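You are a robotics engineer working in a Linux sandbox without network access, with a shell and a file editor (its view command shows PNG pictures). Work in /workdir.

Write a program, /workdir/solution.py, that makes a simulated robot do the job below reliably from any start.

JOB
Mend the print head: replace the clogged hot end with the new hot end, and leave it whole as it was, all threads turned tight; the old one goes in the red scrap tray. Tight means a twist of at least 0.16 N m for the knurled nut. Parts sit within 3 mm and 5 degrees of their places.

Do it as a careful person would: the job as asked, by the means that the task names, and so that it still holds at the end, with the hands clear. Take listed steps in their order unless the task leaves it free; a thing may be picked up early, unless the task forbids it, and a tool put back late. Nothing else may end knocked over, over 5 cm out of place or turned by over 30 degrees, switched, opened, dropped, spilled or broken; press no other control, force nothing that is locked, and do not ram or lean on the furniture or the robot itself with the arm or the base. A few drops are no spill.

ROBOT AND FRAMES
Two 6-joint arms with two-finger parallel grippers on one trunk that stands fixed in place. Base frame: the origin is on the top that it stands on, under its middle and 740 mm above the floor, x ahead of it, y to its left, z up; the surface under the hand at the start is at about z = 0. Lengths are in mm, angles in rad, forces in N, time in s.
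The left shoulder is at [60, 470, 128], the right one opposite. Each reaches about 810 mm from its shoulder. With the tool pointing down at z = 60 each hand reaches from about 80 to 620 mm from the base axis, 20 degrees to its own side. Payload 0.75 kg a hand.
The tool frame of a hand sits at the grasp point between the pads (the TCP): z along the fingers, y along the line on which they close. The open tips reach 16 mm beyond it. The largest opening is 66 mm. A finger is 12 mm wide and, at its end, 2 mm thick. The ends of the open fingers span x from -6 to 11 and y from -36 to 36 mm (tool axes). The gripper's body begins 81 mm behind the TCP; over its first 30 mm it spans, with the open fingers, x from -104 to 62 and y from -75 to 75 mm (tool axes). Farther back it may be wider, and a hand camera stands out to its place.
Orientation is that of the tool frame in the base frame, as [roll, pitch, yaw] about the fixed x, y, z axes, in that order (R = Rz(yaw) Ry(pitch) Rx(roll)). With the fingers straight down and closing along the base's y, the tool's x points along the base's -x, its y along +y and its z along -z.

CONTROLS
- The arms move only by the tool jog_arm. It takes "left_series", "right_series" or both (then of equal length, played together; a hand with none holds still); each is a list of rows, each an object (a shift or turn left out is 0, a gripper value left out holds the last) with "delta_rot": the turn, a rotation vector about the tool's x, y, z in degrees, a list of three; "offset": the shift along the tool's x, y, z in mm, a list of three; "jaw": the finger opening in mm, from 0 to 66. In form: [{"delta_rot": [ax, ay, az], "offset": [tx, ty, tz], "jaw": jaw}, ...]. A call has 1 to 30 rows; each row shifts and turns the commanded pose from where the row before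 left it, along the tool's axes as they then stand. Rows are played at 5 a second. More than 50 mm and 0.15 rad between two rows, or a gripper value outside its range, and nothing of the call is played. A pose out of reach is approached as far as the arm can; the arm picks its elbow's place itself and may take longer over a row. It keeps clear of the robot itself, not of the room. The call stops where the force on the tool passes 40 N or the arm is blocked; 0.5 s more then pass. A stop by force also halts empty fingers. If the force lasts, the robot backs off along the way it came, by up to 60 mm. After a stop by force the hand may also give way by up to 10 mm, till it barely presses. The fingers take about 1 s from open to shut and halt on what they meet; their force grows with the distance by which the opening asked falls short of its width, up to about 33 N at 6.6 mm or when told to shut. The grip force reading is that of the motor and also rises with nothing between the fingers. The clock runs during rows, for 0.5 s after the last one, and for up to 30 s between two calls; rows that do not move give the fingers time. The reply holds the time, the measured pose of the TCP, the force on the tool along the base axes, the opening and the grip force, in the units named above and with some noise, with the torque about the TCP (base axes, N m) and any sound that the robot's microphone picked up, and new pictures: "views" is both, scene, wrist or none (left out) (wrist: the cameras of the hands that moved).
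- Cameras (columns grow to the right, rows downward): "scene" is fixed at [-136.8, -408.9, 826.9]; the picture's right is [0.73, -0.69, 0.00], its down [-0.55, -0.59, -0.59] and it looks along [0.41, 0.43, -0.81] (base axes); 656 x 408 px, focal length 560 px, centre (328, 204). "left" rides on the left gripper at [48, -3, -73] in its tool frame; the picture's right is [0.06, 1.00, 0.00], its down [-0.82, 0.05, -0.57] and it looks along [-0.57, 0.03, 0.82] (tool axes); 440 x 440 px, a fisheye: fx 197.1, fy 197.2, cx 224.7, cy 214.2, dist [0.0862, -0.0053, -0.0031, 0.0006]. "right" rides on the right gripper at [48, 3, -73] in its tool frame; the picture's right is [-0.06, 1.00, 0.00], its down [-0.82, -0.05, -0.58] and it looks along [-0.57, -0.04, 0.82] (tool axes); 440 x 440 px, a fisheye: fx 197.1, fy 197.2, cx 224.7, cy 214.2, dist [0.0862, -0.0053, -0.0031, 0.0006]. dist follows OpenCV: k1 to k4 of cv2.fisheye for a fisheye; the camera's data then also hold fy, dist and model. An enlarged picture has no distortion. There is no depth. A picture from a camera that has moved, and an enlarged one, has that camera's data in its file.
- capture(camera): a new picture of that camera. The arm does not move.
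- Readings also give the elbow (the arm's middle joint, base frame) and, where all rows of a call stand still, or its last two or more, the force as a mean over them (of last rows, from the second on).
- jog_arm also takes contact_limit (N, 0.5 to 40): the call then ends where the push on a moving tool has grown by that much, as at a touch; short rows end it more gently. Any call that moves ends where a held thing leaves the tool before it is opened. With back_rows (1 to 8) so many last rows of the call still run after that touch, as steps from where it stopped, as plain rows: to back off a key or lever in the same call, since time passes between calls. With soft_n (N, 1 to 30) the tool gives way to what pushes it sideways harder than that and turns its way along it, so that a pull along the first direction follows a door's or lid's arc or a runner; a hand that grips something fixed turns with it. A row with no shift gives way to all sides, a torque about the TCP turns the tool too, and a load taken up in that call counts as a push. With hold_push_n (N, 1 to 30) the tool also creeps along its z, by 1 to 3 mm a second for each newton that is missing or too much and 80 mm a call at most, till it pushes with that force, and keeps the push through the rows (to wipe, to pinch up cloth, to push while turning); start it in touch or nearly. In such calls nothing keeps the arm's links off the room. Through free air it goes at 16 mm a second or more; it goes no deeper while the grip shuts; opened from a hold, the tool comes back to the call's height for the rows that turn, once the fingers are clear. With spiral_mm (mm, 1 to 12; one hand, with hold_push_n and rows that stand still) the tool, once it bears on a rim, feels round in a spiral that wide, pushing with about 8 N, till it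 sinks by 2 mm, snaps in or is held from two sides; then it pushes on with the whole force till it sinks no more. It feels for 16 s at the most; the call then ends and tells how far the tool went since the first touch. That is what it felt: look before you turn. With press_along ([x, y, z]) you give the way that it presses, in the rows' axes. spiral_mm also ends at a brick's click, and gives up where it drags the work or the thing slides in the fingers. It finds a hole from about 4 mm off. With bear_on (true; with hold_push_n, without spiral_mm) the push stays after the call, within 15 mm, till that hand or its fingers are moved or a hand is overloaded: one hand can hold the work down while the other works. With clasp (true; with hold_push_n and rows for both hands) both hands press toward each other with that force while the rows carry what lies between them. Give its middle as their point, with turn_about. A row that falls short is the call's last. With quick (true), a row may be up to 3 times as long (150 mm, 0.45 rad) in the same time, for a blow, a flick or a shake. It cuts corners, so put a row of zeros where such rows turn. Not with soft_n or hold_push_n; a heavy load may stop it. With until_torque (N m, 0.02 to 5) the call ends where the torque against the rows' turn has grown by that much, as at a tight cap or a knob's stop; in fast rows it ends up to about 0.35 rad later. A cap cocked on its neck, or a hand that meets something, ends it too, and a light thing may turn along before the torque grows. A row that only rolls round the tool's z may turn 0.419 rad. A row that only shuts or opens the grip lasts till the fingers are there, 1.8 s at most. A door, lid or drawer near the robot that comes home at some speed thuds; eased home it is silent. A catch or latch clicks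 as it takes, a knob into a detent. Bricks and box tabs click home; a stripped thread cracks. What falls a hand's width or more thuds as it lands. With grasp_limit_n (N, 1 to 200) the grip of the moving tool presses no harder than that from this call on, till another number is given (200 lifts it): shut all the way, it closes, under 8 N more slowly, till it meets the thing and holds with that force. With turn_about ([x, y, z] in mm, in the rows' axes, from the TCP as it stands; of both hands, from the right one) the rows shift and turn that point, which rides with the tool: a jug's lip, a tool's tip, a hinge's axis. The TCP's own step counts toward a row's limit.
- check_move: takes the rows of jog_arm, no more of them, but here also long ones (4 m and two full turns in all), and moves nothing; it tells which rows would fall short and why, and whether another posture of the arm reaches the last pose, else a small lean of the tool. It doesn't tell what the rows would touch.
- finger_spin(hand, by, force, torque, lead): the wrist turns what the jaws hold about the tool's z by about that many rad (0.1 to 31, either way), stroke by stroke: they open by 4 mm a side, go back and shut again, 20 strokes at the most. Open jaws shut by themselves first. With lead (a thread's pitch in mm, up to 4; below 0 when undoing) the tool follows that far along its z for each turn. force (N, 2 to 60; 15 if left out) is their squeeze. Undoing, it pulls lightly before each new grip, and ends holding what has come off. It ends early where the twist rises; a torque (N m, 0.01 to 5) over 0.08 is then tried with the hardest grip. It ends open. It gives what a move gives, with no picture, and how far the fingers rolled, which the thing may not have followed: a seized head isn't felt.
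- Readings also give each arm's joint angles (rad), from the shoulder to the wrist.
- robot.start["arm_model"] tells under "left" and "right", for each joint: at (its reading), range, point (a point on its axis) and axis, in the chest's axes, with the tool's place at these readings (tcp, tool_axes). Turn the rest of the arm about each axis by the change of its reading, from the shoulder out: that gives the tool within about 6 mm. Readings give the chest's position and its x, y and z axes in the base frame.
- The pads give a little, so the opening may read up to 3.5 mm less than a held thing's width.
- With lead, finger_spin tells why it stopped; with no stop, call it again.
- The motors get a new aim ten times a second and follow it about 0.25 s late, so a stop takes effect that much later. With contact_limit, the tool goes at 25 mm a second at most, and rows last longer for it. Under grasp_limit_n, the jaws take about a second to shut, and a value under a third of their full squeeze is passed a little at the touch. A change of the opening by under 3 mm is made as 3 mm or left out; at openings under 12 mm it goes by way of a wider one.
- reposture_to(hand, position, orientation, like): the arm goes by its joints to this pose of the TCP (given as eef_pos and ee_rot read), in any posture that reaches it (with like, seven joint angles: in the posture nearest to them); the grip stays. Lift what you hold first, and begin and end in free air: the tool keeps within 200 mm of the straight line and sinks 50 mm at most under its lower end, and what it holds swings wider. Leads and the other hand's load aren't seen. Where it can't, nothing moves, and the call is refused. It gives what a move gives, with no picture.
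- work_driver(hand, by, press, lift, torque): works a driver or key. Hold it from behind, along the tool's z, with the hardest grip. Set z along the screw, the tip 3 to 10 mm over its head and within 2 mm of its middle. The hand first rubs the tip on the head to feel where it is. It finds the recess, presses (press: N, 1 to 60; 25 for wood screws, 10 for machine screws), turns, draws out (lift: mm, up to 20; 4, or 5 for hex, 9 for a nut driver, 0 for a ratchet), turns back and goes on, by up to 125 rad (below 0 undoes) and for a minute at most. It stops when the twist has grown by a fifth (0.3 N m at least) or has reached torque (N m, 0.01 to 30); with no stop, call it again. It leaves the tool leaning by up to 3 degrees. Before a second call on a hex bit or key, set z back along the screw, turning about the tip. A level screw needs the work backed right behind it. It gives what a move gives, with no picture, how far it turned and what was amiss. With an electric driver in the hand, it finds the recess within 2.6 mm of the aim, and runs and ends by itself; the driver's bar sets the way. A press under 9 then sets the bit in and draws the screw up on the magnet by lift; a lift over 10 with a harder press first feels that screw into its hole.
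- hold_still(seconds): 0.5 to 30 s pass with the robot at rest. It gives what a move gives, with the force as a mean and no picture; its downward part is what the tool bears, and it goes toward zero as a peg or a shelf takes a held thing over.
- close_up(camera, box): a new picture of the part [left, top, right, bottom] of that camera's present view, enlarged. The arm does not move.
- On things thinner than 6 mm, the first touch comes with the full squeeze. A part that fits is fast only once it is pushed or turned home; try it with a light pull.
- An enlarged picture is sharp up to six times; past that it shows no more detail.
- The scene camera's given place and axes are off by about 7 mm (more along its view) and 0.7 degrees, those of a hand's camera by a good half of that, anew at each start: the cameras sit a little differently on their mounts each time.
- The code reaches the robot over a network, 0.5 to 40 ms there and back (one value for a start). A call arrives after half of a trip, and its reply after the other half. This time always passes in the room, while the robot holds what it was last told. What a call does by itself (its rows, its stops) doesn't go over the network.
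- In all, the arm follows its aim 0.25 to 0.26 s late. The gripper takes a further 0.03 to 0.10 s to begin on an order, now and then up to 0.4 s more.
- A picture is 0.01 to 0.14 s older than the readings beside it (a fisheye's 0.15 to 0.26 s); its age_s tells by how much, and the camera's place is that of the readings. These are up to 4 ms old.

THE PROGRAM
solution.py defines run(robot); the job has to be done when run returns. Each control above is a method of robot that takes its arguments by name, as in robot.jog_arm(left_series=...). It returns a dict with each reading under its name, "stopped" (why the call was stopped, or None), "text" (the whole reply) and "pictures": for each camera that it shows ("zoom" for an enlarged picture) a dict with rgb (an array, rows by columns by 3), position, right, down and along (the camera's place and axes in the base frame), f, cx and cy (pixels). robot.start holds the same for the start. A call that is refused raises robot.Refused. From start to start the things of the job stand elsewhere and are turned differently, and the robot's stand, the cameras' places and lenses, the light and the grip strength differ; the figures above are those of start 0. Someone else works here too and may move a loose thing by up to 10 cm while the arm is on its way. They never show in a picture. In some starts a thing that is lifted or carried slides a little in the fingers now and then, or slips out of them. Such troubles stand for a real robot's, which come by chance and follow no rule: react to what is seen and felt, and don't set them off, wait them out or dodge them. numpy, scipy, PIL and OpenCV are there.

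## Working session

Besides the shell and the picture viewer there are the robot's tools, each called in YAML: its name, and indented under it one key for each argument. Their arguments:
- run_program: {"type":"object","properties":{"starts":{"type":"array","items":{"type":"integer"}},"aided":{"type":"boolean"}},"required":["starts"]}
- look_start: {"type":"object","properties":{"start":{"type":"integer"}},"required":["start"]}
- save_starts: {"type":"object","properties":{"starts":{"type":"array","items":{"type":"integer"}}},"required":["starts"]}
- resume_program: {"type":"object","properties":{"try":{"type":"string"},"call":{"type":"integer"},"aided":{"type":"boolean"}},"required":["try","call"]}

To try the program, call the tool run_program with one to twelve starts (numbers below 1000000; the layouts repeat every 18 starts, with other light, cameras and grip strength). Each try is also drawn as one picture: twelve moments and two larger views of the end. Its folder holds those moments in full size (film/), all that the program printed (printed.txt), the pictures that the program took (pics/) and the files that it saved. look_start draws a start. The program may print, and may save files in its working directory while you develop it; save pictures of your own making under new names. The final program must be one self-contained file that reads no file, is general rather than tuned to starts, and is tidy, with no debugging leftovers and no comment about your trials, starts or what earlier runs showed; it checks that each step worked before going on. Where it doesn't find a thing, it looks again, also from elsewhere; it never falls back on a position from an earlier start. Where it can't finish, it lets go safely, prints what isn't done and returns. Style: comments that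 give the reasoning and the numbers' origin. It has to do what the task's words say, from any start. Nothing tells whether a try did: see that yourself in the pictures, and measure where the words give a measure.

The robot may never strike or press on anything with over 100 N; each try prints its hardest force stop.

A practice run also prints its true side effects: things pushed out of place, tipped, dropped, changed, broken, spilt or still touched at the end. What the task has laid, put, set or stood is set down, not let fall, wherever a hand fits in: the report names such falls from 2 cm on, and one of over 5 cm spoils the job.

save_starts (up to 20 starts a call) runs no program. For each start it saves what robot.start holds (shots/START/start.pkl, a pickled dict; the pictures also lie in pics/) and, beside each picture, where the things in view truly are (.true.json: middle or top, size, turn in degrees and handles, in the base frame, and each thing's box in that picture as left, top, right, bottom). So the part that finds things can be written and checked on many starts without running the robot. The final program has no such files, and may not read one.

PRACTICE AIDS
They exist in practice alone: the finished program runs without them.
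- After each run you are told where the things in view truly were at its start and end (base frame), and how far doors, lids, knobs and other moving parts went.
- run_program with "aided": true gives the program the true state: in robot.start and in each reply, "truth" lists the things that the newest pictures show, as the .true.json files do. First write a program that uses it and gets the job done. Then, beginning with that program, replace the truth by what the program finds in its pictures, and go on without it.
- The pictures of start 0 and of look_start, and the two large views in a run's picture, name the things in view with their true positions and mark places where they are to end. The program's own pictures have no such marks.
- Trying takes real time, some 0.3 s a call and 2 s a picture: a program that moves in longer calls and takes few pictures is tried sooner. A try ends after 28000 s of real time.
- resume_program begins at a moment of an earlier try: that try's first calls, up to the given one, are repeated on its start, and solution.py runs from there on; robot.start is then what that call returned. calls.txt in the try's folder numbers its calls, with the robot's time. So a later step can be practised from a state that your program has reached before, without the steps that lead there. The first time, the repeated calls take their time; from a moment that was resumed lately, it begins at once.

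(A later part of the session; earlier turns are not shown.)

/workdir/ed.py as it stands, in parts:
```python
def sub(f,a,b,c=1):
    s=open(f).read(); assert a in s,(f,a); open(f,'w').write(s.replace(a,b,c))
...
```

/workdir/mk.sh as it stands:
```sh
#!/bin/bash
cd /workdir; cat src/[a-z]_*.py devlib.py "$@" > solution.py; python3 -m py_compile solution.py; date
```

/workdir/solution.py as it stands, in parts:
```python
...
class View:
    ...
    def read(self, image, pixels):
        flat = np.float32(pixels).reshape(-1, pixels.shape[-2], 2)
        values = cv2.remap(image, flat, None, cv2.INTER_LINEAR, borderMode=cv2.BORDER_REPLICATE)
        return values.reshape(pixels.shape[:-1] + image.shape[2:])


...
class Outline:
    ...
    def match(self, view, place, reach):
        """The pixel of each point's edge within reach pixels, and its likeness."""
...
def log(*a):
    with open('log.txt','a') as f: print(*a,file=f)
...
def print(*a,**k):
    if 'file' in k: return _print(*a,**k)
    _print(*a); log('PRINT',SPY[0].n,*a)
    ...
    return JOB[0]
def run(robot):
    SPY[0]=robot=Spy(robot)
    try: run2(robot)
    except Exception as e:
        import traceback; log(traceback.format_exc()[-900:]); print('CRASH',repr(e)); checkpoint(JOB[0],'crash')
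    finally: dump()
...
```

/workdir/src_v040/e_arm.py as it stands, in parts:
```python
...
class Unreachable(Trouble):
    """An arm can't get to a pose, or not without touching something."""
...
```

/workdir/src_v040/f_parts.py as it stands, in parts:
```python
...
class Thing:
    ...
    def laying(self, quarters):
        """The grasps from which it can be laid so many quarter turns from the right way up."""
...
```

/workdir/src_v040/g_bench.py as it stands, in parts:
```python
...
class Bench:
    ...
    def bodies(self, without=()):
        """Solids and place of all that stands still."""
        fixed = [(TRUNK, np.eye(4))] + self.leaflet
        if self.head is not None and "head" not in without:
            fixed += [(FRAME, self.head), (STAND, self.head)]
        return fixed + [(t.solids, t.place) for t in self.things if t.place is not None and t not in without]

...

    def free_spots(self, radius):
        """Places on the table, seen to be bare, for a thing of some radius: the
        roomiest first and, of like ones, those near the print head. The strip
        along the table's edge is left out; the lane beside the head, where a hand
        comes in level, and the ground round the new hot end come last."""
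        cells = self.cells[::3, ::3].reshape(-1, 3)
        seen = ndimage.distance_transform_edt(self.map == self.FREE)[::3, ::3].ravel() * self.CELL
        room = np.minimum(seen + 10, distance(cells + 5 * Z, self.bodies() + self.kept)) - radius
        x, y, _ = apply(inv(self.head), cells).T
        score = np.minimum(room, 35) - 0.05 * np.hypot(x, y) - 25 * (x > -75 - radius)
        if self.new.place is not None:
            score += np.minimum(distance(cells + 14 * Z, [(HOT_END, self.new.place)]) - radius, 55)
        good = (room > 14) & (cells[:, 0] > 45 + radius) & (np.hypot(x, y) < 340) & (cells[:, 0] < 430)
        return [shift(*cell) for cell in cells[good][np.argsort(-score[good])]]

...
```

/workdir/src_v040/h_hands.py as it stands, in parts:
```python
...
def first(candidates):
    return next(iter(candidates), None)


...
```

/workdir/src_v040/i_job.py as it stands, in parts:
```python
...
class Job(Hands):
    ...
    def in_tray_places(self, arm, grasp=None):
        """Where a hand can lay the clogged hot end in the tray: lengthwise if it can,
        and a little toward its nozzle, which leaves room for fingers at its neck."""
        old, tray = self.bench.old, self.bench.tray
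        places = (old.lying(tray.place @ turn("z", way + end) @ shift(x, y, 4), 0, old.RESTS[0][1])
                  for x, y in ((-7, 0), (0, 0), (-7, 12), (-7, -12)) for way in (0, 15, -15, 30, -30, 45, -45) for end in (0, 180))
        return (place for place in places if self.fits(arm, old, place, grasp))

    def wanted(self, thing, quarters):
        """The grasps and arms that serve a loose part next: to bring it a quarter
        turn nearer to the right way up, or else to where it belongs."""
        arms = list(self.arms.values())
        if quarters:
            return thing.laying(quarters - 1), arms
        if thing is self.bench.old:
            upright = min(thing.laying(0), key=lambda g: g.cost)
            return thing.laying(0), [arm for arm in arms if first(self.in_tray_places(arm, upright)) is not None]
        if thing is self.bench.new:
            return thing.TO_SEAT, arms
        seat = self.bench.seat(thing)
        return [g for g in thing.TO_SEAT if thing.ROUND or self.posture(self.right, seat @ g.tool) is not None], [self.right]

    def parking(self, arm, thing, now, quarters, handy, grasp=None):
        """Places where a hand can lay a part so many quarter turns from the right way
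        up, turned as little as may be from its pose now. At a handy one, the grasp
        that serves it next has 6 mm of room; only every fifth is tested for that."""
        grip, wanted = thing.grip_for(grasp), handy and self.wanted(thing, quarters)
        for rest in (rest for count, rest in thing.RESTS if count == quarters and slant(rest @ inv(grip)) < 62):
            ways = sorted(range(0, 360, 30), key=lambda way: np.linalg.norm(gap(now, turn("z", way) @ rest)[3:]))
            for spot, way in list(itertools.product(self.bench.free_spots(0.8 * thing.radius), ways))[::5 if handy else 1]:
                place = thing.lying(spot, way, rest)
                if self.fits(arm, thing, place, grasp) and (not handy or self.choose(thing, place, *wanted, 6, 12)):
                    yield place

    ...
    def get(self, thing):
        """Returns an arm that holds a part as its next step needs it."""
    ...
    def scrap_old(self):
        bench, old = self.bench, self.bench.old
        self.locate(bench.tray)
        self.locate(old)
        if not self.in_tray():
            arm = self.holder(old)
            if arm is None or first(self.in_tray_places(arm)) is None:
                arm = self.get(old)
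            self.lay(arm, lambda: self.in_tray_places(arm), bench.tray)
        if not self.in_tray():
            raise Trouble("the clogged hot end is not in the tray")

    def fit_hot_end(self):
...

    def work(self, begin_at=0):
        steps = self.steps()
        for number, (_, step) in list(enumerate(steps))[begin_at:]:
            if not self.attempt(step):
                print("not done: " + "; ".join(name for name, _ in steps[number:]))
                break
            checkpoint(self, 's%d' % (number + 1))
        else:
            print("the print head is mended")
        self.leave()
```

```bash
cd /workdir && cat src/a_geom.py src/b_models.py src/c_vision.py; cat dry2.py; cat full.py lg.sh ed.py
```

```text
import functools
import itertools

import cv2
import numpy as np
from scipy import ndimage
from scipy.sparse.csgraph import dijkstra
from scipy.spatial.transform import Rotation

# ---------------------------------------------------------------------------
# Frames. A pose is a 4 x 4 matrix in millimetres; angles in code are degrees
# unless a name says otherwise.
# ---------------------------------------------------------------------------


def pose(rot=None, at=(0, 0, 0)):
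    t = np.eye(4)
    if rot is not None:
        t[:3, :3] = rot
    t[:3, 3] = at
    return t


def shift(x=0.0, y=0.0, z=0.0):
    return pose(at=(x, y, z))


def turn(axis, degrees):
    return pose(Rotation.from_euler(axis, degrees, degrees=True).as_matrix())


def inv(t):
    return pose(t[:3, :3].T, -t[:3, :3].T @ t[:3, 3])


def apply(t, points):
    return np.asarray(points, float) @ t[:3, :3].T + t[:3, 3]


def twist(six):
    """The pose for a shift (mm) followed by a rotation vector (rad)."""
    return pose(Rotation.from_rotvec(six[3:]).as_matrix(), six[:3])


def untwist(t):
    return np.r_[t[:3, 3], Rotation.from_matrix(t[:3, :3]).as_rotvec()]


def gap(a, b):
    """Shift and rotation vector, along the outer axes, that take pose a to b."""
    return np.r_[b[:3, 3] - a[:3, 3], Rotation.from_matrix(b[:3, :3] @ a[:3, :3].T).as_rotvec()]


def moved(t, six):
    """The inverse of gap: pose t shifted and turned along the outer axes."""
    return pose(Rotation.from_rotvec(six[3:]).as_matrix() @ t[:3, :3], t[:3, 3] + six[:3])


def unit(v):
    return v / np.linalg.norm(v, axis=-1, keepdims=True)


def heading(v):
    return np.degrees(np.arctan2(v[1], v[0]))


def wrap(degrees):
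    return (degrees + 180.0) % 360.0 - 180.0


def angle_between(a, b):
    return np.degrees(np.arccos(np.clip(unit(a) @ unit(b), -1, 1)))


def spread(mm, degrees):
    """Standard deviations of a pose: three shifts and three turns."""
    return np.r_[np.broadcast_to(mm, 3), np.radians(np.broadcast_to(degrees, 3))]


class Solid:
    """A convex solid of one material, lofted between two like polygons."""

    def __init__(self, stuff, foot, top, traced=True):
        self.stuff, self.traced = stuff, traced
        foot, top = np.array(foot, float), np.array(top, float)
        n = len(foot)
        self.corners = np.vstack([foot, top])
        self.middle = self.corners.mean(0)
        this, after = np.arange(n), (np.arange(n) + 1) % n
        cap = np.cross(foot[n // 3] - foot[0], foot[2 * n // 3 + (n == 4)] - foot[0])
        normals = unit(np.vstack([np.cross(foot[after] - foot, top - foot), cap, cap]))
        on_face = np.vstack([foot, foot[0], top[0]])
        self.normals = normals * np.sign(np.sum(normals * (on_face - self.middle), 1))[:, None]
        self.offsets = np.sum(self.normals * on_face, 1)
        # Each edge: its two corners and the two faces that meet in it.
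        self.edges = np.vstack([np.c_[this, after, this, np.full(n, n)],
                                np.c_[this + n, after + n, this, np.full(n, n + 1)],
                                np.c_[after, after + n, this, after]])

    def depth(self, eye, rays):
        """How far along each ray the solid begins; infinite for a miss."""
        slope = rays @ self.normals.T
        with np.errstate(divide="ignore", invalid="ignore"):
            reach = (self.offsets - self.normals @ eye) / slope
        enter = np.where(slope < 0, reach, -np.inf).max(1)
        leave = np.where(slope >= 0, reach, np.inf).min(1)
        return np.where((enter < leave) & (enter > 0), enter, np.inf)

    def outline(self, eye):
        """Corner pairs of the edges that bound the solid as seen from eye."""
        seen = self.normals @ eye > self.offsets
        return self.edges[seen[self.edges[:, 2]] != seen[self.edges[:, 3]], :2]


def block(stuff, xs, ys, zs, corner=0.0, traced=True):
    """A box whose upright edges are rounded with the radius corner."""
    plan = []
    for k, (x, y) in enumerate([(xs[1] - corner, ys[1] - corner), (xs[0] + corner, ys[1] - corner),
                                (xs[0] + corner, ys[0] + corner), (xs[1] - corner, ys[0] + corner)]):
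        for a in np.radians(90 * k + np.linspace(0, 90, 4 if corner else 1)):
            plan.append((x + corner * np.cos(a), y + corner * np.sin(a)))
    return Solid(stuff, *[[(x, y, z) for x, y in plan] for z in zs], traced)


def rod(stuff, radius, zs, place=np.eye(4), traced=True):
    """A cylinder along the z of place; two radii make it a cone."""
    a = np.linspace(0, 2 * np.pi, 24, endpoint=False)
    rings = [apply(place, np.c_[r * np.cos(a), r * np.sin(a), np.full(24, z)])
             for r, z in zip(np.broadcast_to(radius, 2), zs)]
    return Solid(stuff, *rings, traced)



def distance(points, bodies):
    """From each point to the nearest body (a list of solids with its pose);
    a little short near edges, and below zero inside."""
    nearest = np.full(points.shape[:-1], np.inf)
    for solids, place in bodies:
        local = apply(inv(place), points)
        for solid in solids:
            nearest = np.minimum(nearest, (local @ solid.normals.T - solid.offsets).max(-1))
    return nearest

# ---------------------------------------------------------------------------
# The parts, as measured on enlarged pictures from all sides. The print head's
# frame lies on the table under the hot end's axis, x toward the rail.
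# ---------------------------------------------------------------------------

# Colours as they look beside a table of grey level 140.
COLOUR = dict(table=(140, 140, 140), wood=(165, 135, 95), label=(205, 205, 205), teal=(35, 95, 90),
              orange=(200, 90, 28), red=(160, 40, 40), blue=(45, 75, 140), brass=(190, 135, 50),
              metal=(185, 185, 185), shiny=(160, 160, 160),
              grey=(110, 110, 112), burnt=(60, 50, 42), black=(35, 35, 35), finger=(38, 38, 38))
# How far (mm) teeth and fins make an outline stray from its model's.
ROUGH = dict(orange=0.5)
PIXEL_MIDDLE = 0.5
FISHEYE_RADIUS = 228
ALONG_X = turn("y", 90)

FRAME = [block("wood", (-45, 62), (-65, 65), (0, 12), 6),
         block("label", (-41.5, -30.5), (-42, 42), (11, 12.2)),
         block("teal", (-22, 22), (-39, 39), (38, 76), 4),
         block("black", (-30, -22), (-16.4, 16.4), (40.5, 74.5)),
         block("black", (34, 54), (20, 40), (12, 70)),
         block("black", (34, 54), (-40, -20), (12, 70)),
         block("metal", (28, 34), (-56, 56), (48, 62))]
DECK = 76.0
EXTRUDER = [block("black", (-19, 19), (-39, 39), (0, 18.5), 4),
            block("teal", (-19, 19), (-39, 39), (18.5, 33), 4),
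            rod("black", 15.4, (19, 31.7), shift(z=17) @ ALONG_X),
            rod("metal", 15.4, (31.7, 35.2), shift(z=17) @ ALONG_X),
            rod("metal", 9.6, (-21, -19), shift(z=20.2) @ ALONG_X),
            rod("brass", 4.2, (33, 37), traced=False)]
# A nut's outline alone would fit it tilted either way; its hole tells which.
NUT = [rod("brass", 6.8, (0.1, 5)), rod("orange", 12.1, (5, 14.9)), rod("burnt", 2.7, (0, 0.1)), rod("burnt", 2.7, (14.9, 15))]
# A hot end's frame lies under its flange, z toward the neck.
HOT_END = [rod("brass", (1, 3.7), (-59, -55.8)), rod("brass", 3.7, (-55.8, -52.6), traced=False),
           rod("blue", (5.3, 7.5), (-52.6, -50)), rod("blue", 7.5, (-50, -36.2)),
           rod("black", 7.1, (-36.2, -35.7), traced=False), rod("shiny", 2.2, (-36, -29.8), traced=False),
           rod("shiny", 11, (-29.8, 0)), rod("shiny", 14, (0, 3.2)), rod("shiny", 8, (3.2, 15.8)),
           rod("shiny", (8, 6.8), (15.8, 17))]
CLOGGED = [rod("black", (1.5, 7.3), (-58.5, -52.5)), rod("black", 7.3, (-52.5, -36)), rod("burnt", 11, (-29.8, 0)),
           rod("shiny", 14, (0, 3)), rod("burnt", 12.5, (3, 3.3)), rod("burnt", 8, (3.3, 14)), rod("shiny", (8, 7), (14, 17))]
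RIM = np.array([(65, 45), (60, 50), (-60, 50), (-65, 45), (-65, -45), (-60, -50), (60, -50), (65, -45)])
TRAY = [block("red", (-61, 61), (-46, 46), (0, 4), traced=False)] + [
    Solid("red", *[np.c_[[a, b, 0.94 * b, 0.94 * a], [z] * 4] for z in (0, 32)]) for a, b in zip(RIM, np.roll(RIM, 1, 0))]
# Only to be kept clear of: the studs, the screwed-down stand beside the head, the
# leaflet (its width and its side view) and the robot's own trunk (in the base frame).
STUD, STUD_TOP, THREAD, PITCH = 28.0, 116.0, 5.0, 0.8
FRAME += [rod("shiny", 2.5, (DECK, STUD_TOP), shift(y=side * STUD), traced=False) for side in (1, -1)]
STAND = [block("grey", (-34, 22), (112, 168), (0, 6)), rod("grey", 15, (6, 33), shift(-6, 140))]
SHEET, LEAFLET = 420.0, [(0, 0), (193, 0), (193, 265), (134, 265)]
TRUNK = [rod("grey", 48, (0, 55)), rod("black", 31, (55, 84)), block("black", (-21, 21), (-21, 21), (84, 110)),
         rod("black", (17, 65), (0, 550), shift(z=95) @ turn("y", -17))]


def placed(solids, place):
    return [Solid(s.stuff, *np.split(apply(place, s.corners), 2), s.traced) for s in solids]


def fingers(opening, stuff="finger", back=-50.0):
    """The two wedges in the tool frame, from the tips to z = back."""
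    wedges = []
    for side in (1, -1):
        rings = []
        for z in (16.0, back):
            t = (16 - z) / 30
            inner, outer = side * (opening / 2 + 3 * t), side * (opening / 2 + 1.6 + 13.9 * t)
            rings.append([(-1.4 - 10.9 * t, inner, z), (8.6 + 5.8 * t, inner, z),
                          (8.6 + 5.8 * t, outer, z), (-1.4 - 10.9 * t, outer, z)])
        wedge = Solid(stuff, *rings)
        wedge.edges = wedge.edges[wedge.edges[:, 3] != 5]
        wedges.append(wedge)
    return wedges


# What else of the hand its own camera sees: the finger roots and the rail.
PALM = [block("finger", (-40, 14), (-90, 90), (-110, -50))]


def sprinkle(solids, spacing):
    """Points all over the faces of some solids, about spacing apart."""
    points = []
    for solid in solids:
        foot, top = np.split(solid.corners, 2)
        ring = np.linspace(0, len(foot), int(np.linalg.norm(np.roll(foot, 1, 0) - foot, axis=1).sum() / spacing) + 4)
        ring = np.r_[ring, np.arange(4)] if len(foot) == 4 else ring
        foot, top = [np.stack([np.interp(ring, np.arange(len(r)), c, period=len(r)) for c in r.T], 1) for r in (foot, top)]
        points += list(np.linspace(foot, top, int(np.linalg.norm(top - foot, axis=1).max() / spacing) + 2))
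        for end in (foot, top):
            rings = int(np.linalg.norm(end - end.mean(0), axis=1).max() / spacing)
            points += list(np.linspace(end, end.mean(0, keepdims=True), rings + 2)[1:-1])
    return np.vstack(points)


# The gripper's body as the robot's data give it, the camera, and the wrist.
HAND = sprinkle([block("finger", (-104, 62), (-75, 75), (-111, -81)), block("finger", (28, 62), (-22, 22), (-81, -66)),
                 block("finger", (-18, 18), (-62, 62), (-81, -50)), block("finger", (-40, 40), (-45, 45), (-230, -111))], 20)


@functools.lru_cache(None)
def hand_points(opening):
    return np.vstack([HAND, sprinkle(fingers(opening), 7)])


def over_table(tool, opening, table=0.0):
    """The room under a hand. The finger tips are placed by sight and count
    double; the body is out on a lever and counts two fifths."""
    points = hand_points(opening)
    return np.min((apply(tool, points)[:, 2] - table) * np.where(points[:, 2] > 0, 2, 0.4))

# ---------------------------------------------------------------------------
# Seeing: a part's pose is found by laying its model's outline on the picture.
# ---------------------------------------------------------------------------


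def tone(rgb):
    """Brightness, red-green and yellow-blue of colours, as logarithms: a step
    between two materials then stays the same under any exposure or cast. The
    12 grey levels that are added keep the grain of black things small."""
    r, g, b = np.moveaxis(np.log(np.asarray(rgb, np.float32) + 12), -1, 0)
    return np.stack([0.5 * (r + g + b) / 3, r - g, (r + g) / 2 - b], -1)


class View:
    """One picture, with the means to go between its pixels and camera rays."""

    def __init__(self, picture):
        self.rgb = np.ascontiguousarray(picture["rgb"])
        self.size = np.array(self.rgb.shape[1::-1])
        self.focal = np.array([picture["f"], picture.get("fy", picture["f"])])
        self.centre = np.array([picture["cx"], picture["cy"]]) - PIXEL_MIDDLE
        self.dist = picture["dist"] if picture.get("model") == "fisheye" else None
        axes = np.array([picture["right"], picture["down"], picture["along"]], float).T
        self.told = pose(Rotation.from_matrix(axes).as_matrix(), picture["position"])
        self.smooth = cv2.GaussianBlur(self.rgb.astype(np.float32), (0, 0), 0.8)
        self.tones = tone(self.smooth)

    def bend(self, angle):
        return angle * np.polyval([*self.dist[::-1], 1.0], angle ** 2)

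    def pixels(self, points):
        points = np.asarray(points, float)
        flat, deep = points[..., :2], points[..., 2:]
        if self.dist is None:
            return flat / np.maximum(deep, 1e-3) * self.focal + self.centre
        off = np.linalg.norm(flat, axis=-1, keepdims=True) + 1e-9
        return flat / off * self.bend(np.minimum(np.arctan2(off, deep), 1.6)) * self.focal + self.centre

    def rays(self, pixels):
        flat = (np.asarray(pixels, float) - self.centre) / self.focal
        off = np.linalg.norm(flat, axis=-1, keepdims=True) + 1e-9
        if self.dist is None:
            angle = np.arctan(off)
        else:
            table = np.linspace(0, 1.6, 400)
            angle = np.interp(off, self.bend(table), table)
        return np.concatenate([flat / off * np.sin(angle), np.cos(angle)], -1)

    def holds(self, pixels, margin=0):
        inside = np.all((pixels >= margin) & (pixels <= self.size - 1 - margin), -1)
        if self.dist is not None:
            inside &= np.linalg.norm(pixels - self.centre, axis=-1) < FISHEYE_RADIUS - margin
        return inside

    def coloured(self, stuff):
        """The pixels of a material's hue, within 17 degrees and at least half
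        as strong, after taking off the cast that the grey things show. Black
        is what has under half of their brightness."""
        chroma = self.tones[..., 1:]
        grey = (np.linalg.norm(chroma, axis=2) < 0.35) & (self.smooth.min(2) > 45)
        if not grey.any():
            return grey
        if stuff == "black":
            return self.smooth.max(2) < 0.5 * np.median(self.smooth[grey])
        chroma = chroma - np.median(chroma[grey], 0)
        wanted = tone(COLOUR[stuff])[1:]
        part = chroma @ unit(wanted)
        return (part > 0.45 * np.linalg.norm(wanted)) & (part > 0.956 * np.linalg.norm(chroma, axis=2))

    def on_level(self, camera, pixels, height):
        """Where the rays of pixels meet the level plane at a height."""
        rays = self.rays(pixels) @ camera[:3, :3].T
        return camera[:3, 3] + rays * (height - camera[2, 3]) / np.minimum(rays[..., 2:], -0.02)

    def patches(self, camera, stuff, bodies=()):
        """The middle pixel of each patch of a colour, and the area (mm2) of table
        that it covers. What known bodies account for is left out."""
        mask = self.coloured(stuff)
        pixels = np.argwhere(mask)[:, ::-1]
        alike = ("black", "finger", "burnt", "teal") if stuff == "black" else (stuff,)
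        known = np.zeros_like(mask)
        known[mask] = np.isin(first_hit(bodies, self.rays(pixels))[0], alike) | ~self.holds(pixels, 2)
        labels, _ = ndimage.label(ndimage.binary_opening(mask & ~ndimage.binary_dilation(known, iterations=2), np.ones((2, 2))))
        found = []
        for number, window in enumerate(ndimage.find_objects(labels), 1):
            pixels = np.argwhere(labels[window] == number)[:, ::-1] + [window[1].start, window[0].start]
            cell = self.on_level(camera, pixels.mean(0) + np.array([[0, 0], [1, 0], [0, 1]]), 0)
            found.append((pixels.mean(0), len(pixels) * np.linalg.norm(np.cross(cell[1] - cell[0], cell[2] - cell[0]))))
        return found

    def read(self, image, pixels):
        flat = np.float32(pixels).reshape(-1, pixels.shape[-2], 2)
        values = cv2.remap(image, flat, None, cv2.INTER_LINEAR, borderMode=cv2.BORDER_REPLICATE)
        return values.reshape(pixels.shape[:-1] + image.shape[2:])


def first_hit(bodies, rays):
    """Material and distance of what each camera ray meets first. A body is a
    list of solids with its pose in the camera; a ray that misses sees the table."""
    stuff = np.full(len(rays), "table", object)
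    nearest = np.full(len(rays), np.inf)
    for solids, place in bodies:
        eye, local = inv(place)[:3, 3], rays @ place[:3, :3]
        for solid in solids:
            depth = solid.depth(eye, local)
            stuff[depth < nearest] = solid.stuff
            nearest = np.minimum(nearest, depth)
    return stuff, nearest


class Outline:
    """Points on the visible edges of a body, some five pixels apart, each with
    the step in tone that the two materials meeting there should make."""

    def __init__(self, view, solids, place, others):
        eye = inv(place)[:3, 3]
        points, along, middles, stuff, weight = [], [], [], [], []
        for solid in (s for s in solids if s.traced):
            ends = solid.corners[solid.outline(eye)]
            length = np.linalg.norm(np.diff(view.pixels(apply(place, ends)), axis=1)[:, 0], axis=1)
            for (a, b), steps in zip(ends, np.clip(length / 5, 1e-3, 60)):
                count = max(1, round(steps))
                points.append(a + np.outer((np.arange(count) + 0.5) / count, b - a))
                along += [unit(b - a)] * count
                middles += [solid.middle] * count
                stuff += [solid.stuff] * count
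                weight += [steps / count] * count
        points, stuff = np.vstack(points), np.array(stuff, object)
        seen = apply(place, points)
        pixels = view.pixels(seen)
        tangent = view.pixels(apply(place, points + 0.1 * np.array(along))) - pixels
        normals = unit(tangent[:, ::-1] * [1, -1] + 1e-12)
        inward = view.pixels(apply(place, 0.99 * points + 0.01 * np.array(middles))) - pixels
        normals *= -np.sign(np.sum(normals * inward, 1))[:, None]
        bodies = [(solids, place)] + list(others)
        inner, inner_depth = first_hit(bodies, view.rays(pixels - 2.0 * normals))
        outer, outer_depth = first_hit(bodies, view.rays(pixels + 2.5 * normals))
        distance = np.linalg.norm(seen, axis=1)
        step = tone([COLOUR[s] for s in inner]) - tone([COLOUR[s] for s in outer])
        # 6 mm: an edge is hidden by what lies that much nearer than itself.
        size = np.linalg.norm(step, axis=1)
        # Polished metal may look lighter or darker than a grey that it borders.
        either = (stuff == "shiny") & (outer != "shiny") & (size < 0.3)
        keep = ((inner == stuff) & (outer != "finger") & view.holds(pixels, 5) & (seen[:, 2] > 10)
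                & (np.minimum(inner_depth, outer_depth) > distance - 6) & (either | (size > 0.15)))
        self.points, self.normals, self.step = points[keep], normals[keep], step[keep]
        self.weight, self.either = np.array(weight)[keep], either[keep]
        self.slack = (np.array([ROUGH.get(s, 0) for s in stuff]) * view.focal[0] / distance)[keep]

    def likeness(self, view, pixels):
        """From 0 to 1: how well the picture shows each point's step at the
        pixels (points x candidates x 2). Shade and gloss change a step's size
        far more than its direction, so mostly the direction counts."""
        across = 2.0 * self.normals[:, None]
        step = view.read(view.tones, pixels - across) - view.read(view.tones, pixels + across)
        size, wanted = np.linalg.norm(step, axis=2), np.linalg.norm(self.step, axis=1)[:, None] + 1e-6
        part = np.maximum(np.einsum("nkc,nc->nk", step, self.step) / wanted, 0)
        like = np.tanh(part / (0.5 * wanted)) * (part / (size + 0.02)) ** 2
        return np.where(self.either[:, None], 0.7 * np.tanh(size / 0.12), like) * view.holds(pixels, 3)

    def match(self, view, place, reach):
        """The pixel of each point's edge within reach pixels, and its likeness."""
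        pixels = view.pixels(apply(place, self.points))
        steps = np.arange(-reach, reach + 0.1, 0.5)
        like = self.likeness(view, pixels[:, None] + steps[:, None] * self.normals[:, None])
        best = np.argmax(like * (1 - 0.3 * (steps / reach) ** 2), 1)
        rough = pixels + steps[best, None] * self.normals
        # The edge lies where the colour is half way between its two sides.
        fine = np.arange(-3.5, 3.6, 0.5)
        colours = view.read(view.smooth, rough[:, None] + fine[:, None] * self.normals[:, None])
        change = unit(colours[:, :3].mean(1) - colours[:, -3:].mean(1) + 1e-6)
        slope = np.maximum(np.einsum("nkc,nc->nk", colours[:, :-2] - colours[:, 2:], change), 0) ** 2 + 1e-9
        centre = slope @ fine[1:-1] / slope.sum(1)
        return rough + centre[:, None] * self.normals, like[np.arange(len(best)), best]


class Fit:
    """A body's pose in the camera, the share of its outline that the picture
    bears out, the count of such edge points, the outline's mean likeness, and what
    it tells (an inverse covariance, in the body's axes). Its worth sums the likeness
    above 0.3, about what chance gives, and so compares outlines of unlike length."""

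    def __init__(self, place, length=1.0, count=0.0, likeness=0.0, known=np.zeros((6, 6))):
        self.place, self.count, self.known = place, count, known
        self.share, self.merit, self.worth = count / length, likeness / length, likeness - 0.3 * length


def best(fits, count=1):
    return sorted(fits, key=lambda found: -found.worth)[:count]


def slide(view, solids, place, others, reach):
    """Moves a body across the line of sight, by up to reach pixels, to where
    its outline fits best."""
    outline = Outline(view, solids, place, others)
    if len(outline.points) < 8:
        return Fit(place, 100)
    pixels = view.pixels(apply(place, outline.points))
    span = 3.0 * np.arange(-round(reach / 3), round(reach / 3) + 1)
    shifts = np.stack(np.meshgrid(span, span), -1).reshape(-1, 2)
    score = outline.weight @ outline.likeness(view, pixels[:, None] + shifts)
    middle = apply(place, outline.points).mean(0)
    goal = view.rays(view.pixels(middle) + shifts[np.argmax(score)]) * np.linalg.norm(middle)
    return Fit(shift(*(goal - middle)) @ place, outline.weight.sum(), likeness=score.max())


def fit(view, solids, guess, doubt, others=(), search=0, reaches=(12, 8, 5, 3, 3), start=None):
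    """Fits a body's pose in the camera to a guess that is good to doubt (see
    spread; in the body's axes). others may hide or border it."""
    place = guess if start is None else start
    if search:
        place = slide(view, solids, place, others, search).place
    for reach in reaches:
        outline = Outline(view, solids, place, others)
        if len(outline.points) < 8:
            return Fit(guess, 100)
        target, like = outline.match(view, place, reach + round(outline.slack.max()))
        trust = outline.weight * like * (like > 0.25) / (1 + outline.slack ** 2)

        def miss(t):
            return np.sum((view.pixels(apply(t, outline.points)) - target) * outline.normals, 1)

        # Blur and teeth may make all of the outline a little too wide or narrow.
        bias, priors = 0.0, np.r_[doubt, 0.3 + 0.6 * outline.slack.mean()] ** -2.0
        for _ in range(4):
            error = miss(place) + bias
            slopes = np.stack([(miss(place @ twist(1e-4 * e)) + bias - error) / 1e-4 for e in np.eye(6)] + [error * 0 + 1], 1)
            # Neighbouring points err alike, so each counts as good to 1 pixel only.
            weight = trust / (1 + (error / (0.25 * reach + 2 * outline.slack)) ** 2)
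            known = slopes.T @ (weight[:, None] * slopes)
            strayed = np.r_[untwist(inv(guess) @ place), bias]
            step = -np.linalg.solve(known + np.diag(priors), slopes.T @ (weight * error) + strayed * priors)
            place, bias = place @ twist(step[:6]), bias + step[6]
    known = known[:6, :6] - np.outer(known[6, :6], known[6, :6]) / (known[6, 6] + priors[6])
    good = (like > 0.25) & (np.abs(miss(place) + bias) < 1.5 + outline.slack)
    return Fit(place, outline.weight.sum(), outline.weight[good].sum(), outline.weight[good] @ like[good], known)


def refine(view, solids, guess, doubt, others):
    """A fit in an enlarged picture. Shadows and fins can hold an outline in a
    wrong place, so a doubtful one is begun anew from poses strewn round the guess."""
    fits = [fit(view, solids, guess, doubt, others, search) for search in (0, 48)]
    if best(fits)[0].share < 0.85:
        strewn = np.random.default_rng(0).normal(size=(40, 6)) * 1.7 * doubt
        starts = best((slide(view, solids, guess @ twist(six), others, 42) for six in strewn), 5)
        fits += [fit(view, solids, guess, doubt, others, reaches=(8, 5, 3, 3), start=start.place) for start in starts]
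    return best(fits)[0]
# random drops and moves
src=open('dry.py').read().replace("__name__=='__main__'","False"); exec(src)
def valid(t,p,m):
    b=J.bench; P=apply(p,t.points)
    bodies=[(TRUNK,np.eye(4)),R.leaf,(FRAME,b.head),(STAND,b.head)]+[(u.solids,J.true[u]) for u in b.things if u is not t]
    return distance(P,bodies).min()>m and b.on_map(b.to_kit,P).min()>m and P[:,0].min()>-15 and np.hypot(*(P[:,:2]-(60,-470)).T).min()>130
def mover(seed):
    def change(J):
        r=np.random.default_rng(seed); b=J.bench
        def move(t):
            for _ in range(200):
                a=r.uniform(0,6.28); d=r.uniform(30,100); c=apply(J.true[t],t.middle)
                p=shift(c[0]+d*np.cos(a),c[1]+d*np.sin(a))@turn('z',r.uniform(-25,25))@shift(*-c[:2])@t.flat(J.true[t]); p=shift(z=-apply(p,t.points)[:,2].min())@p
                if valid(t,p,8):
                    b.map[distance(b.cells+10*Z,[(t.solids,J.true[t])])<20]=b.FREE
                    J.true[t]=p; LOG.append('MOVE %s->%s'%(t.name[:3],p[:2,3].round())); break
        t=b.things[seed%6]
        if seed%12<6 and t is not b.old:
            if t in (b.new,b.tray): move(t)
            else:
                def after(u):
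                    if u is t: R.after=None; move(t)
                R.after=after
        else:
            t=b.extruder if t is b.tray else t; n=[r.integers(3,25)]
            def drop(arm,T):
                if arm.held is not t: return False
                n[0]-=1
                if n[0]>0 or R.quiet: return False
                for k in range(500):
                    q,rest=t.RESTS[r.integers(len(t.RESTS))]; d=r.normal(size=2)*(35+k/3)
                    p=t.lying(shift(*T[:2,3]+d),r.uniform(0,360),rest)
                    if valid(t,p,1): break
                J.true[t]=p; R.drop=None; R.target=None; LOG.append('DROP %s q%d %s'%(t.name[:3],q,p[:2,3].round())); return True
            R.drop=drop
    return change
for seed in map(int,sys.argv[1:]):
    t=time.time(); ok=dry(RUNS[(seed//6+seed*5)%18],mover(seed)); R.worst.pop((5,'head'),0); report(seed,ok,t)
    if not ok:
        for u in J.bench.things: u.place=J.true[u]
        cv2.imwrite('v/f%d.png'%seed,mapimg(J.bench,3)[60:,40:-40])
def run2(robot):
    begin().work()
#!/bin/bash
# short log: leaves out routine lines.  lg.sh 031_start0 [from-regex]
cat /workdir/runs/$1/log.txt | sed -n "/${2:-.}/,\$p" | grep -v "touch-go True\|stroke False\|sight True 0.[89]\|sight True 1\|^   pull\|rise [01]\.\|rise -0\|torque grew\|drift" | cut -c1-${3:-150}
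def sub(f,a,b,c=1):
    s=open(f).read(); assert a in s,(f,a); open(f,'w').write(s.replace(a,b,c))
def cut(f,a,b,new):
    """replace from marker a up to (not including) marker b (None = end)"""
    s=open(f).read(); i=s.index(a); k=len(s) if b is None else s.index(b,i+1); open(f,'w').write(s[:i]+new+s[k:])
```

```bash
cd /workdir && cat > /tmp/p.py <<'E'
from ed import *
sub('src/g_bench.py','''    def free_spots(self, radius):
        """Places on the table, seen to be bare, for a thing of some radius: the
        roomiest first and, of like ones, those near the print head. The strip
        along the table's edge is left out; the lane beside the head, where a hand
        comes in level, and the ground round the new hot end come last."""
        cells = self.cells[::3, ::3].reshape(-1, 3)
''','''    def free_spots(self, thing):
        """Places on the table, seen to be bare, for a thing: the roomiest first
        and, of like ones, those near the print head. The strip along the table's
        edge is left out; the lane beside the head, where a hand comes in level,
        and the ground round the new hot end come last."""
        cells, radius = self.cells[::3, ::3].reshape(-1, 3), 0.8 * thing.radius
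''')
sub('src/g_bench.py','self.bodies() + self.kept))','self.bodies([thing]) + self.kept))')
sub('src/g_bench.py','''        if self.new.place is not None:
            score''','''        if self.new.place is not None and thing is not self.new:
            score''')
sub('src/i_job.py','self.bench.free_spots(0.8 * thing.radius)','self.bench.free_spots(thing)')
sub('src/i_job.py','''            upright = min(thing.laying(0), key=lambda g: g.cost)
            return thing.laying(0), [arm for arm in arms if first(self.in_tray_places(arm, upright)) is not None]
''','''            return thing.laying(0), self.tray_arms()
''')
sub('src/i_job.py','''    def wanted(self, thing, quarters):''','''    def tray_arms(self):
        """The arms that reach into the tray with the hand upright."""
        upright = min(self.bench.old.laying(0), key=lambda g: g.cost)
        return [arm for arm in self.arms.values() if first(self.in_tray_places(arm, upright)) is not None]

    def wanted(self, thing, quarters):''')
sub('src/i_job.py','''            if arm is None or first(self.in_tray_places(arm)) is None:
                arm = self.get(old)
''','''            if arm is None or first(self.in_tray_places(arm)) is None:
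                if not self.tray_arms():
                    bench.tray.place = None
                    raise Unreachable("no hand gets into the scrap tray")
                arm = self.get(old)
''')
E
python3 /tmp/p.py; grep -n "free_spots" *.py src/*.py | grep -v "^solution\|^t[0-9]"; cat dry.py | head -120; cat dryall.sh
```

```text
src/g_bench.py:177:    def free_spots(self, thing):
src/i_job.py:226:            for spot, way in list(itertools.product(self.bench.free_spots(thing), ways))[::5 if handy else 1]:
# offline dry run: perfect arm, perfect vision; tests the planning and checks every row for collisions with the true world
exec(open('/workdir/dev2.py').read())
import copy,traceback,builtins
LOG=[]; Tray=Thing
def log(*a): pass
def checkpoint(*a): pass
def print(*a): LOG.append(' '.join(map(str,a)))
Arm.FRICTION=np.zeros(6); Arm.SAG=np.zeros(6)
class Fake:
    class Refused(Exception): pass
    def __init__(s,job): s.job=job; s.rows=0; s.calls=0; s.want=0; s.worst={}; s.step=''; s.quiet=False; s.after=None; s.drop=None
    def jog_arm(s,**k):
        side='left' if 'left_series' in k else 'right'; arm=s.job.arms[side]; P=arm.reading; q=arm.q; o=arm.opening; b=s.job.bench; stop=None
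        for r in k[side+'_series']:
            assert np.linalg.norm(r['offset'])<=50 and (np.linalg.norm(r['delta_rot'])<=8.59 or (np.abs(r['delta_rot'][:2]).max()<1e-3 and abs(r['delta_rot'][2])<24)),r
            P=P@twist(np.r_[r['offset'],np.radians(r['delta_rot'])]); q2=arm.chain.nearest(P,q); assert q2 is not None,'out of reach'
            assert np.abs(q2-q).max()<.6,('jump',q,q2)
            same=np.abs(q2-q).max()<1e-4; q=q2
            if 'jaw' in r: o=r['jaw'] if r['jaw']>0 else s.want
            s.rows+=1
            if s.drop and arm.held and o>0 and s.drop(arm,arm.true_at(q)): o=0; stop='dropped'; break
            if same or s.quiet: continue
            T=arm.true_at(q); pts=apply(T,hand_points(round(o)))
            bodies=[('trunk',TRUNK,np.eye(4)),('head',FRAME,b.head),('stand',STAND,b.head),('leaf',*s.leaf)]+[(t.name,t.solids[t is b.tray:],s.job.true[t]) for t in b.things if t is not arm.held and t is not s.target and s.job.true.get(t) is not None]
            F=arm.chain.frames(q); links=np.vstack([np.linspace(F[1][:3,3],F[2][:3,3],8),np.linspace(F[2][:3,3],F[4][:3,3],12)])
            for n,so,p in bodies:
                d=distance(pts,[(so,p)]).min()
                if n in('leaf','trunk'): d=min(d,distance(links,[(so,p)]).min()-35)
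                if d<s.worst.get((s.step,n),2): s.worst[(s.step,n)]=round(d,1)
        s.calls+=1
        return {'stopped':stop,side+'_ee_rot':Rotation.from_matrix(P[:3,:3]).as_euler('xyz'),side+'_eef_pos':P[:3,3],side+'_joint angles':np.insert(q*arm.chain.sign,2,0),side+'_gripper_width':o,side+'_force':[0,0,0],side+'_wrist_torque':[0,0,0]}
Arm.picture=lambda s:None
Arm.calibrate=lambda s:setattr(s,'calibrated',True)
Bench.sight_head=lambda *a,**k:True
Bench.chart=lambda *a:None
def sees(arm,thing):
    p=J.true[thing]; c=apply(inv(arm.camera),apply(p,thing.middle)); return arm.lens.holds(arm.lens.pixels(c),25) and np.linalg.norm(c)<480
def _confirm(s,arm,thing,place,share=0):
    p=J.true[thing]
    if np.linalg.norm(p[:3,3]-place[:3,3])>15: return False
    s.put(thing,p); return True
Bench.confirm=_confirm
def _spot(s,arm,view,thing):
    if not sees(arm,thing): return False
    s.put(thing,J.true[thing]); return True
Bench.spot=_spot
def _guide(s,arm,thing):
    if s.height(thing,J.true[thing]) is None: return False
    thing.place=thing.last_place=s.seat(thing); return True
Bench.seen_in_guide=_guide
Hands.check_grip=lambda s,a:True
def wrapm(cls,name,pre=None,post=None):
    o=getattr(cls,name)
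    def f(s,*a,**k):
        x=pre(s,*a,**k) if pre else None; r=o(s,*a,**k)
        if post: post(s,x,r)
        return r
    setattr(cls,name,f)
def _pre(s,arm,thing,grasp): R.want=grasp.width; R.target=thing; 
wrapm(Hands,'approach',_pre)
def _take(s,arm,thing,grasp):
    LOG.append('%s:%s%.0f'%(arm.side[0],thing.name[0]+('S' if grasp in thing.TO_SEAT+[getattr(thing,'FROM_SEAT',0)] else ''),slant(arm.tool)))
wrapm(Hands,'take',_take)
def _rel(s,arm,*a):
    t=arm.held; p=arm.tool@t.grip
    up=(s.bench.seat(t)[2,3]-p[2,3]) if p[2,3]>60 and np.linalg.norm(gap(p,s.bench.seat(t))[:2])<5 else 4*(np.linalg.norm(gap(p,s.bench.tray.place)[:2])<60)-apply(p,t.points)[:,2].min()
    R.quiet=True; arm.go(shift(z=up)@arm.tool); s.true[t]=arm.tool@t.grip; R.target=t; R.quiet=False
    if R.after: R.after(t)
wrapm(Hands,'release',_rel)
_tr=Hands.travel
def _travel(s,arm,target,*a,**k):
    try: return _tr(s,arm,target,*a,**k)
    except Unreachable:
        if VERB: builtins.print('   travel fails',arm.side,'q',arm.q,'here',arm.tool[:3,3],'to',target[:3,3],s.posture(arm,target),'held',arm.held and arm.held.name)
        global BAD
        BAD=copy.deepcopy((s.bench,{k:v for k,v in arm.__dict__.items() if k!='robot'},target)) if BAD is None else BAD
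        raise
Hands.travel=_travel; VERB=os.environ.get('V'); BAD=None
def _stuck(s,arm,pull): 
    if arm.held: s.true[arm.held]=s.bench.seat(arm.held)
    return arm.held is not None
Job.stuck=_stuck
def _rd(s,nut): s.grip_nut(nut,-s.SWING); s.right.roll(s.SWING); nut.place=s.bench.seat(nut)
Job.run_down=_rd
def _ti(s,nut): s.right.jaws(35); s.right.go(shift(z=30)@s.right.tool)
Job.tighten=_ti
def dry(d,change=None,last=99):
    global J,R
    J,n=restore(d+'/ck_s1.pkl'); T=restore(d+'/truth.pkl'); o=J.bench; b=J.bench=Bench(); J.failed=[]; b.head,b.map=o.head,o.map
    for t,u in zip(b.things,o.things): t.place=t.last_place=u.place
    b.tidy(); b.find_leaflet(); b.put(b.new,b.new.place); b.to_kit=b.to_clutter; R=Fake(J); R.target=None; LOG.clear()
    C=b.head@inv(shift(*(np.array(T['extruder']['centre'][:2])-[7,0]))); L=T.get('print head leaflet')
    R.leaf=b.leaflet[0] if not L else ([Solid("label",*[[(x,y,z) for x,z in LEAFLET] for y in (-210,210)])],C@shift(*L['centre'][:2])@turn('z',L['yaw']+90)@shift(-96.5))
    for a in J.arms.values(): a.robot=R; a.sag=np.zeros(6); a.aim=a.reading
    J.true={t:t.place for t in b.things}
    p=b.new.place; tilt=angle_between(p[:3,2],Z)
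    if tilt>78: b.new.place=J.true[b.new]=b.new.lying(shift(*apply(p,(0,0,-21))[:2]),heading(p[:3,2]),b.new.RESTS[0][1])
    else: b.new.place=J.true[b.new]=C@shift(*T['new hot end']['centre'])@turn('z',T['new hot end']['yaw']-90)@turn('y',68)@shift(z=21)
    if change: change(J)
    ok=True
    try:
        for k,(name,step) in list(enumerate(J.steps()))[1:last]:
            R.step=k
            if not J.attempt(step): LOG.append('FAILED '+name); ok=False; break
        J.leave()
    except Exception: LOG.append(traceback.format_exc()[-250:].replace('\n',' ')); ok=False
    return ok
RUNS=sorted([d for r in ('028','029','030') for d in glob.glob('runs/%s_*'%r)],key=lambda d:int(d.split('start')[1]))
def report(tag,ok,t):
    L=' '.join(l if ':' in l[:2] else '['+l+']' for i,l in enumerate(LOG) if l not in LOG[:i] or ':' in l[:2])
    builtins.print(tag,'OK' if ok else 'FAIL','%.0fs'%(time.time()-t),L.replace('trying again: ','').replace(' slipped out of the fingers','~'),{k:float(v) for k,v in R.worst.items()},flush=True)
if __name__=='__main__':
    for st in map(int,sys.argv[1:]):
        t=time.time(); report(st,dry(RUNS[st]),t)
export OMP_NUM_THREADS=1 OPENBLAS_NUM_THREADS=1; (timeout 570 python3 dry.py 0 1 2 3 4 5 6 7 8 > v/d1.txt 2>&1 &  timeout 570 python3 dry.py 9 10 11 12 13 14 15 16 17 > v/d2.txt 2>&1; wait); cat v/d1.txt v/d2.txt | uniq | cut -c1-${1:-330}
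```

```bash
cd /workdir && cat > /tmp/p.py <<'E'
from ed import *
sub('src/i_job.py','''                    bench.tray.place = None
                    raise Unreachable("no hand''','''                    raise Unreachable("no hand''')
E
python3 /tmp/p.py
cat > head.txt <<'E'
"""Mends the print head: nuts and extruder off, the clogged hot end into the scrap
tray, the new one in, extruder and nuts back on, the nuts turned tight.

The arms' readings are too coarse for these fits, so all is done by sight: the
outlines of the parts are fitted in the wrist cameras' pictures, and the print
head, which is screwed down, is the landmark that tells each arm where it is.
Each step checks its result; a part that has slipped or was moved is searched
for, turned the right way up if need be, and the step is taken up again.
"""
E
cat > final.py <<'E'
# builds the final, clean solution.py from src/
import glob,re,sys,py_compile
s=open('/workdir/head.txt').read()+''.join(open(f).read() for f in sorted(glob.glob('/workdir/src/[a-z]_*.py')))
s=''.join(l for l in s.splitlines(True) if not re.match(r'\s*(log|checkpoint)\(',l))
s=s.replace('def work(self, begin_at=0):','def work(self):').replace('list(enumerate(steps))[begin_at:]','enumerate(steps)')
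s+='\n\ndef run(robot):\n    Job(robot).work()\n'
s=re.sub(r'\n{4,}','\n\n\n',s); s=re.sub(r'(?<!\n)\n\n(# -{70})',r'\n\n\n\1',s).replace('Rotation\n\n\n# --','Rotation\n\n# --')
assert 'log(' not in s.replace('np.log(','') and 'checkpoint' not in s
out=sys.argv[1] if len(sys.argv)>1 else '/workdir/solution.py'
open(out,'w').write(s); py_compile.compile(out,doraise=True); print(len(s.splitlines()),'lines')
E
python3 final.py v/final.py; python3 -m pyflakes v/final.py 2>&1 | head; bash dryall.sh 200
```

```text
2120 lines
python3.13: No module named pyflakes
0 OK 27s r:k0 r:k0 r:eS0 r:cS74 l:nS10 r:eS0 r:kS0 r:kS0 {(4, 'head'): 1.3, (5, 'head'): 2.0}
1 OK 44s r:k0 r:k0 r:eS0 r:cS74 l:n14 l:nS10 r:eS0 r:kS0 r:kS0 {(5, 'head'): 2.0}
2 OK 22s r:k0 r:k0 r:eS0 r:cS74 l:nS18 r:eS0 r:kS0 r:kS0 {(5, 'head'): 2.0}
3 OK 21s r:k0 r:k0 r:eS0 r:cS74 l:nS10 r:eS0 r:kS0 r:kS0 {(5, 'head'): 2.0}
4 OK 22s r:k0 r:k0 r:eS0 r:cS74 r:n2 r:nS10 r:eS0 r:kS0 r:kS0 {(5, 'head'): 2.0}
5 OK 22s r:k0 r:k0 r:eS0 r:cS74 l:nS10 r:eS0 r:kS0 r:kS0 {(5, 'head'): 2.0}
6 OK 39s r:k0 r:k0 r:eS0 r:cS74 r:n6 r:nS18 r:eS0 r:kS0 r:kS0 {(5, 'head'): 2.0}
7 OK 24s r:k0 r:k0 r:eS0 r:cS74 r:nS10 r:eS0 r:kS0 r:kS0 {(5, 'head'): 2.0}
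8 OK 25s r:k0 r:k0 r:eS0 r:cS74 l:n14 l:nS10 r:eS0 r:kS0 r:kS0 {(5, 'head'): 2.0}
9 OK 24s r:k0 r:k0 r:eS0 r:cS74 r:n6 r:nS18 r:eS0 r:kS0 r:kS0 {(5, 'head'): 2.0}
10 OK 45s r:k0 r:k0 r:eS0 r:cS74 r:n13 r:nS10 r:eS0 r:kS0 r:kS0 {(5, 'head'): 2.0}
11 OK 24s r:k0 r:k0 r:eS0 r:cS74 r:n6 r:nS10 r:eS0 r:kS0 r:kS0 {(5, 'head'): 2.0}
12 OK 22s r:k0 r:k0 r:eS0 r:cS74 l:nS18 r:eS0 r:kS0 r:kS0 {(5, 'head'): 2.0}
13 OK 26s r:k0 r:k0 r:eS0 r:cS74 l:n2 l:nS10 r:eS0 r:kS0 r:kS0 {(5, 'head'): 2.0}
14 OK 24s r:k0 r:k0 r:eS0 r:cS74 l:nS10 r:eS0 r:kS0 r:kS0 {(5, 'head'): 2.0}
15 OK 27s r:k0 r:k0 r:eS0 r:cS74 l:n2 l:nS10 r:eS0 r:kS0 r:kS0 {(5, 'head'): 2.0}
16 OK 32s r:k0 r:k0 r:eS0 r:cS74 r:n14 l:nS10 r:eS0 r:kS0 r:kS0 {(5, 'head'): 2.0}
17 OK 21s r:k0 r:k0 r:eS0 r:cS74 r:nS18 r:eS0 r:kS0 r:kS0 {(5, 'head'): 2.0}
```

```bash
cd /workdir && ./mk.sh full.py && (nohup bash -c 'while true; do echo $(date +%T) $(free -m | sed -n 2p) >> /workdir/v/mem.txt; sleep 60; done' >/dev/null 2>&1 &) ; sleep 1; cat v/mem.txt
```

```text
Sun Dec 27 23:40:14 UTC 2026
23:40:14 Mem: 3984 355 3474 13 383 3629
```

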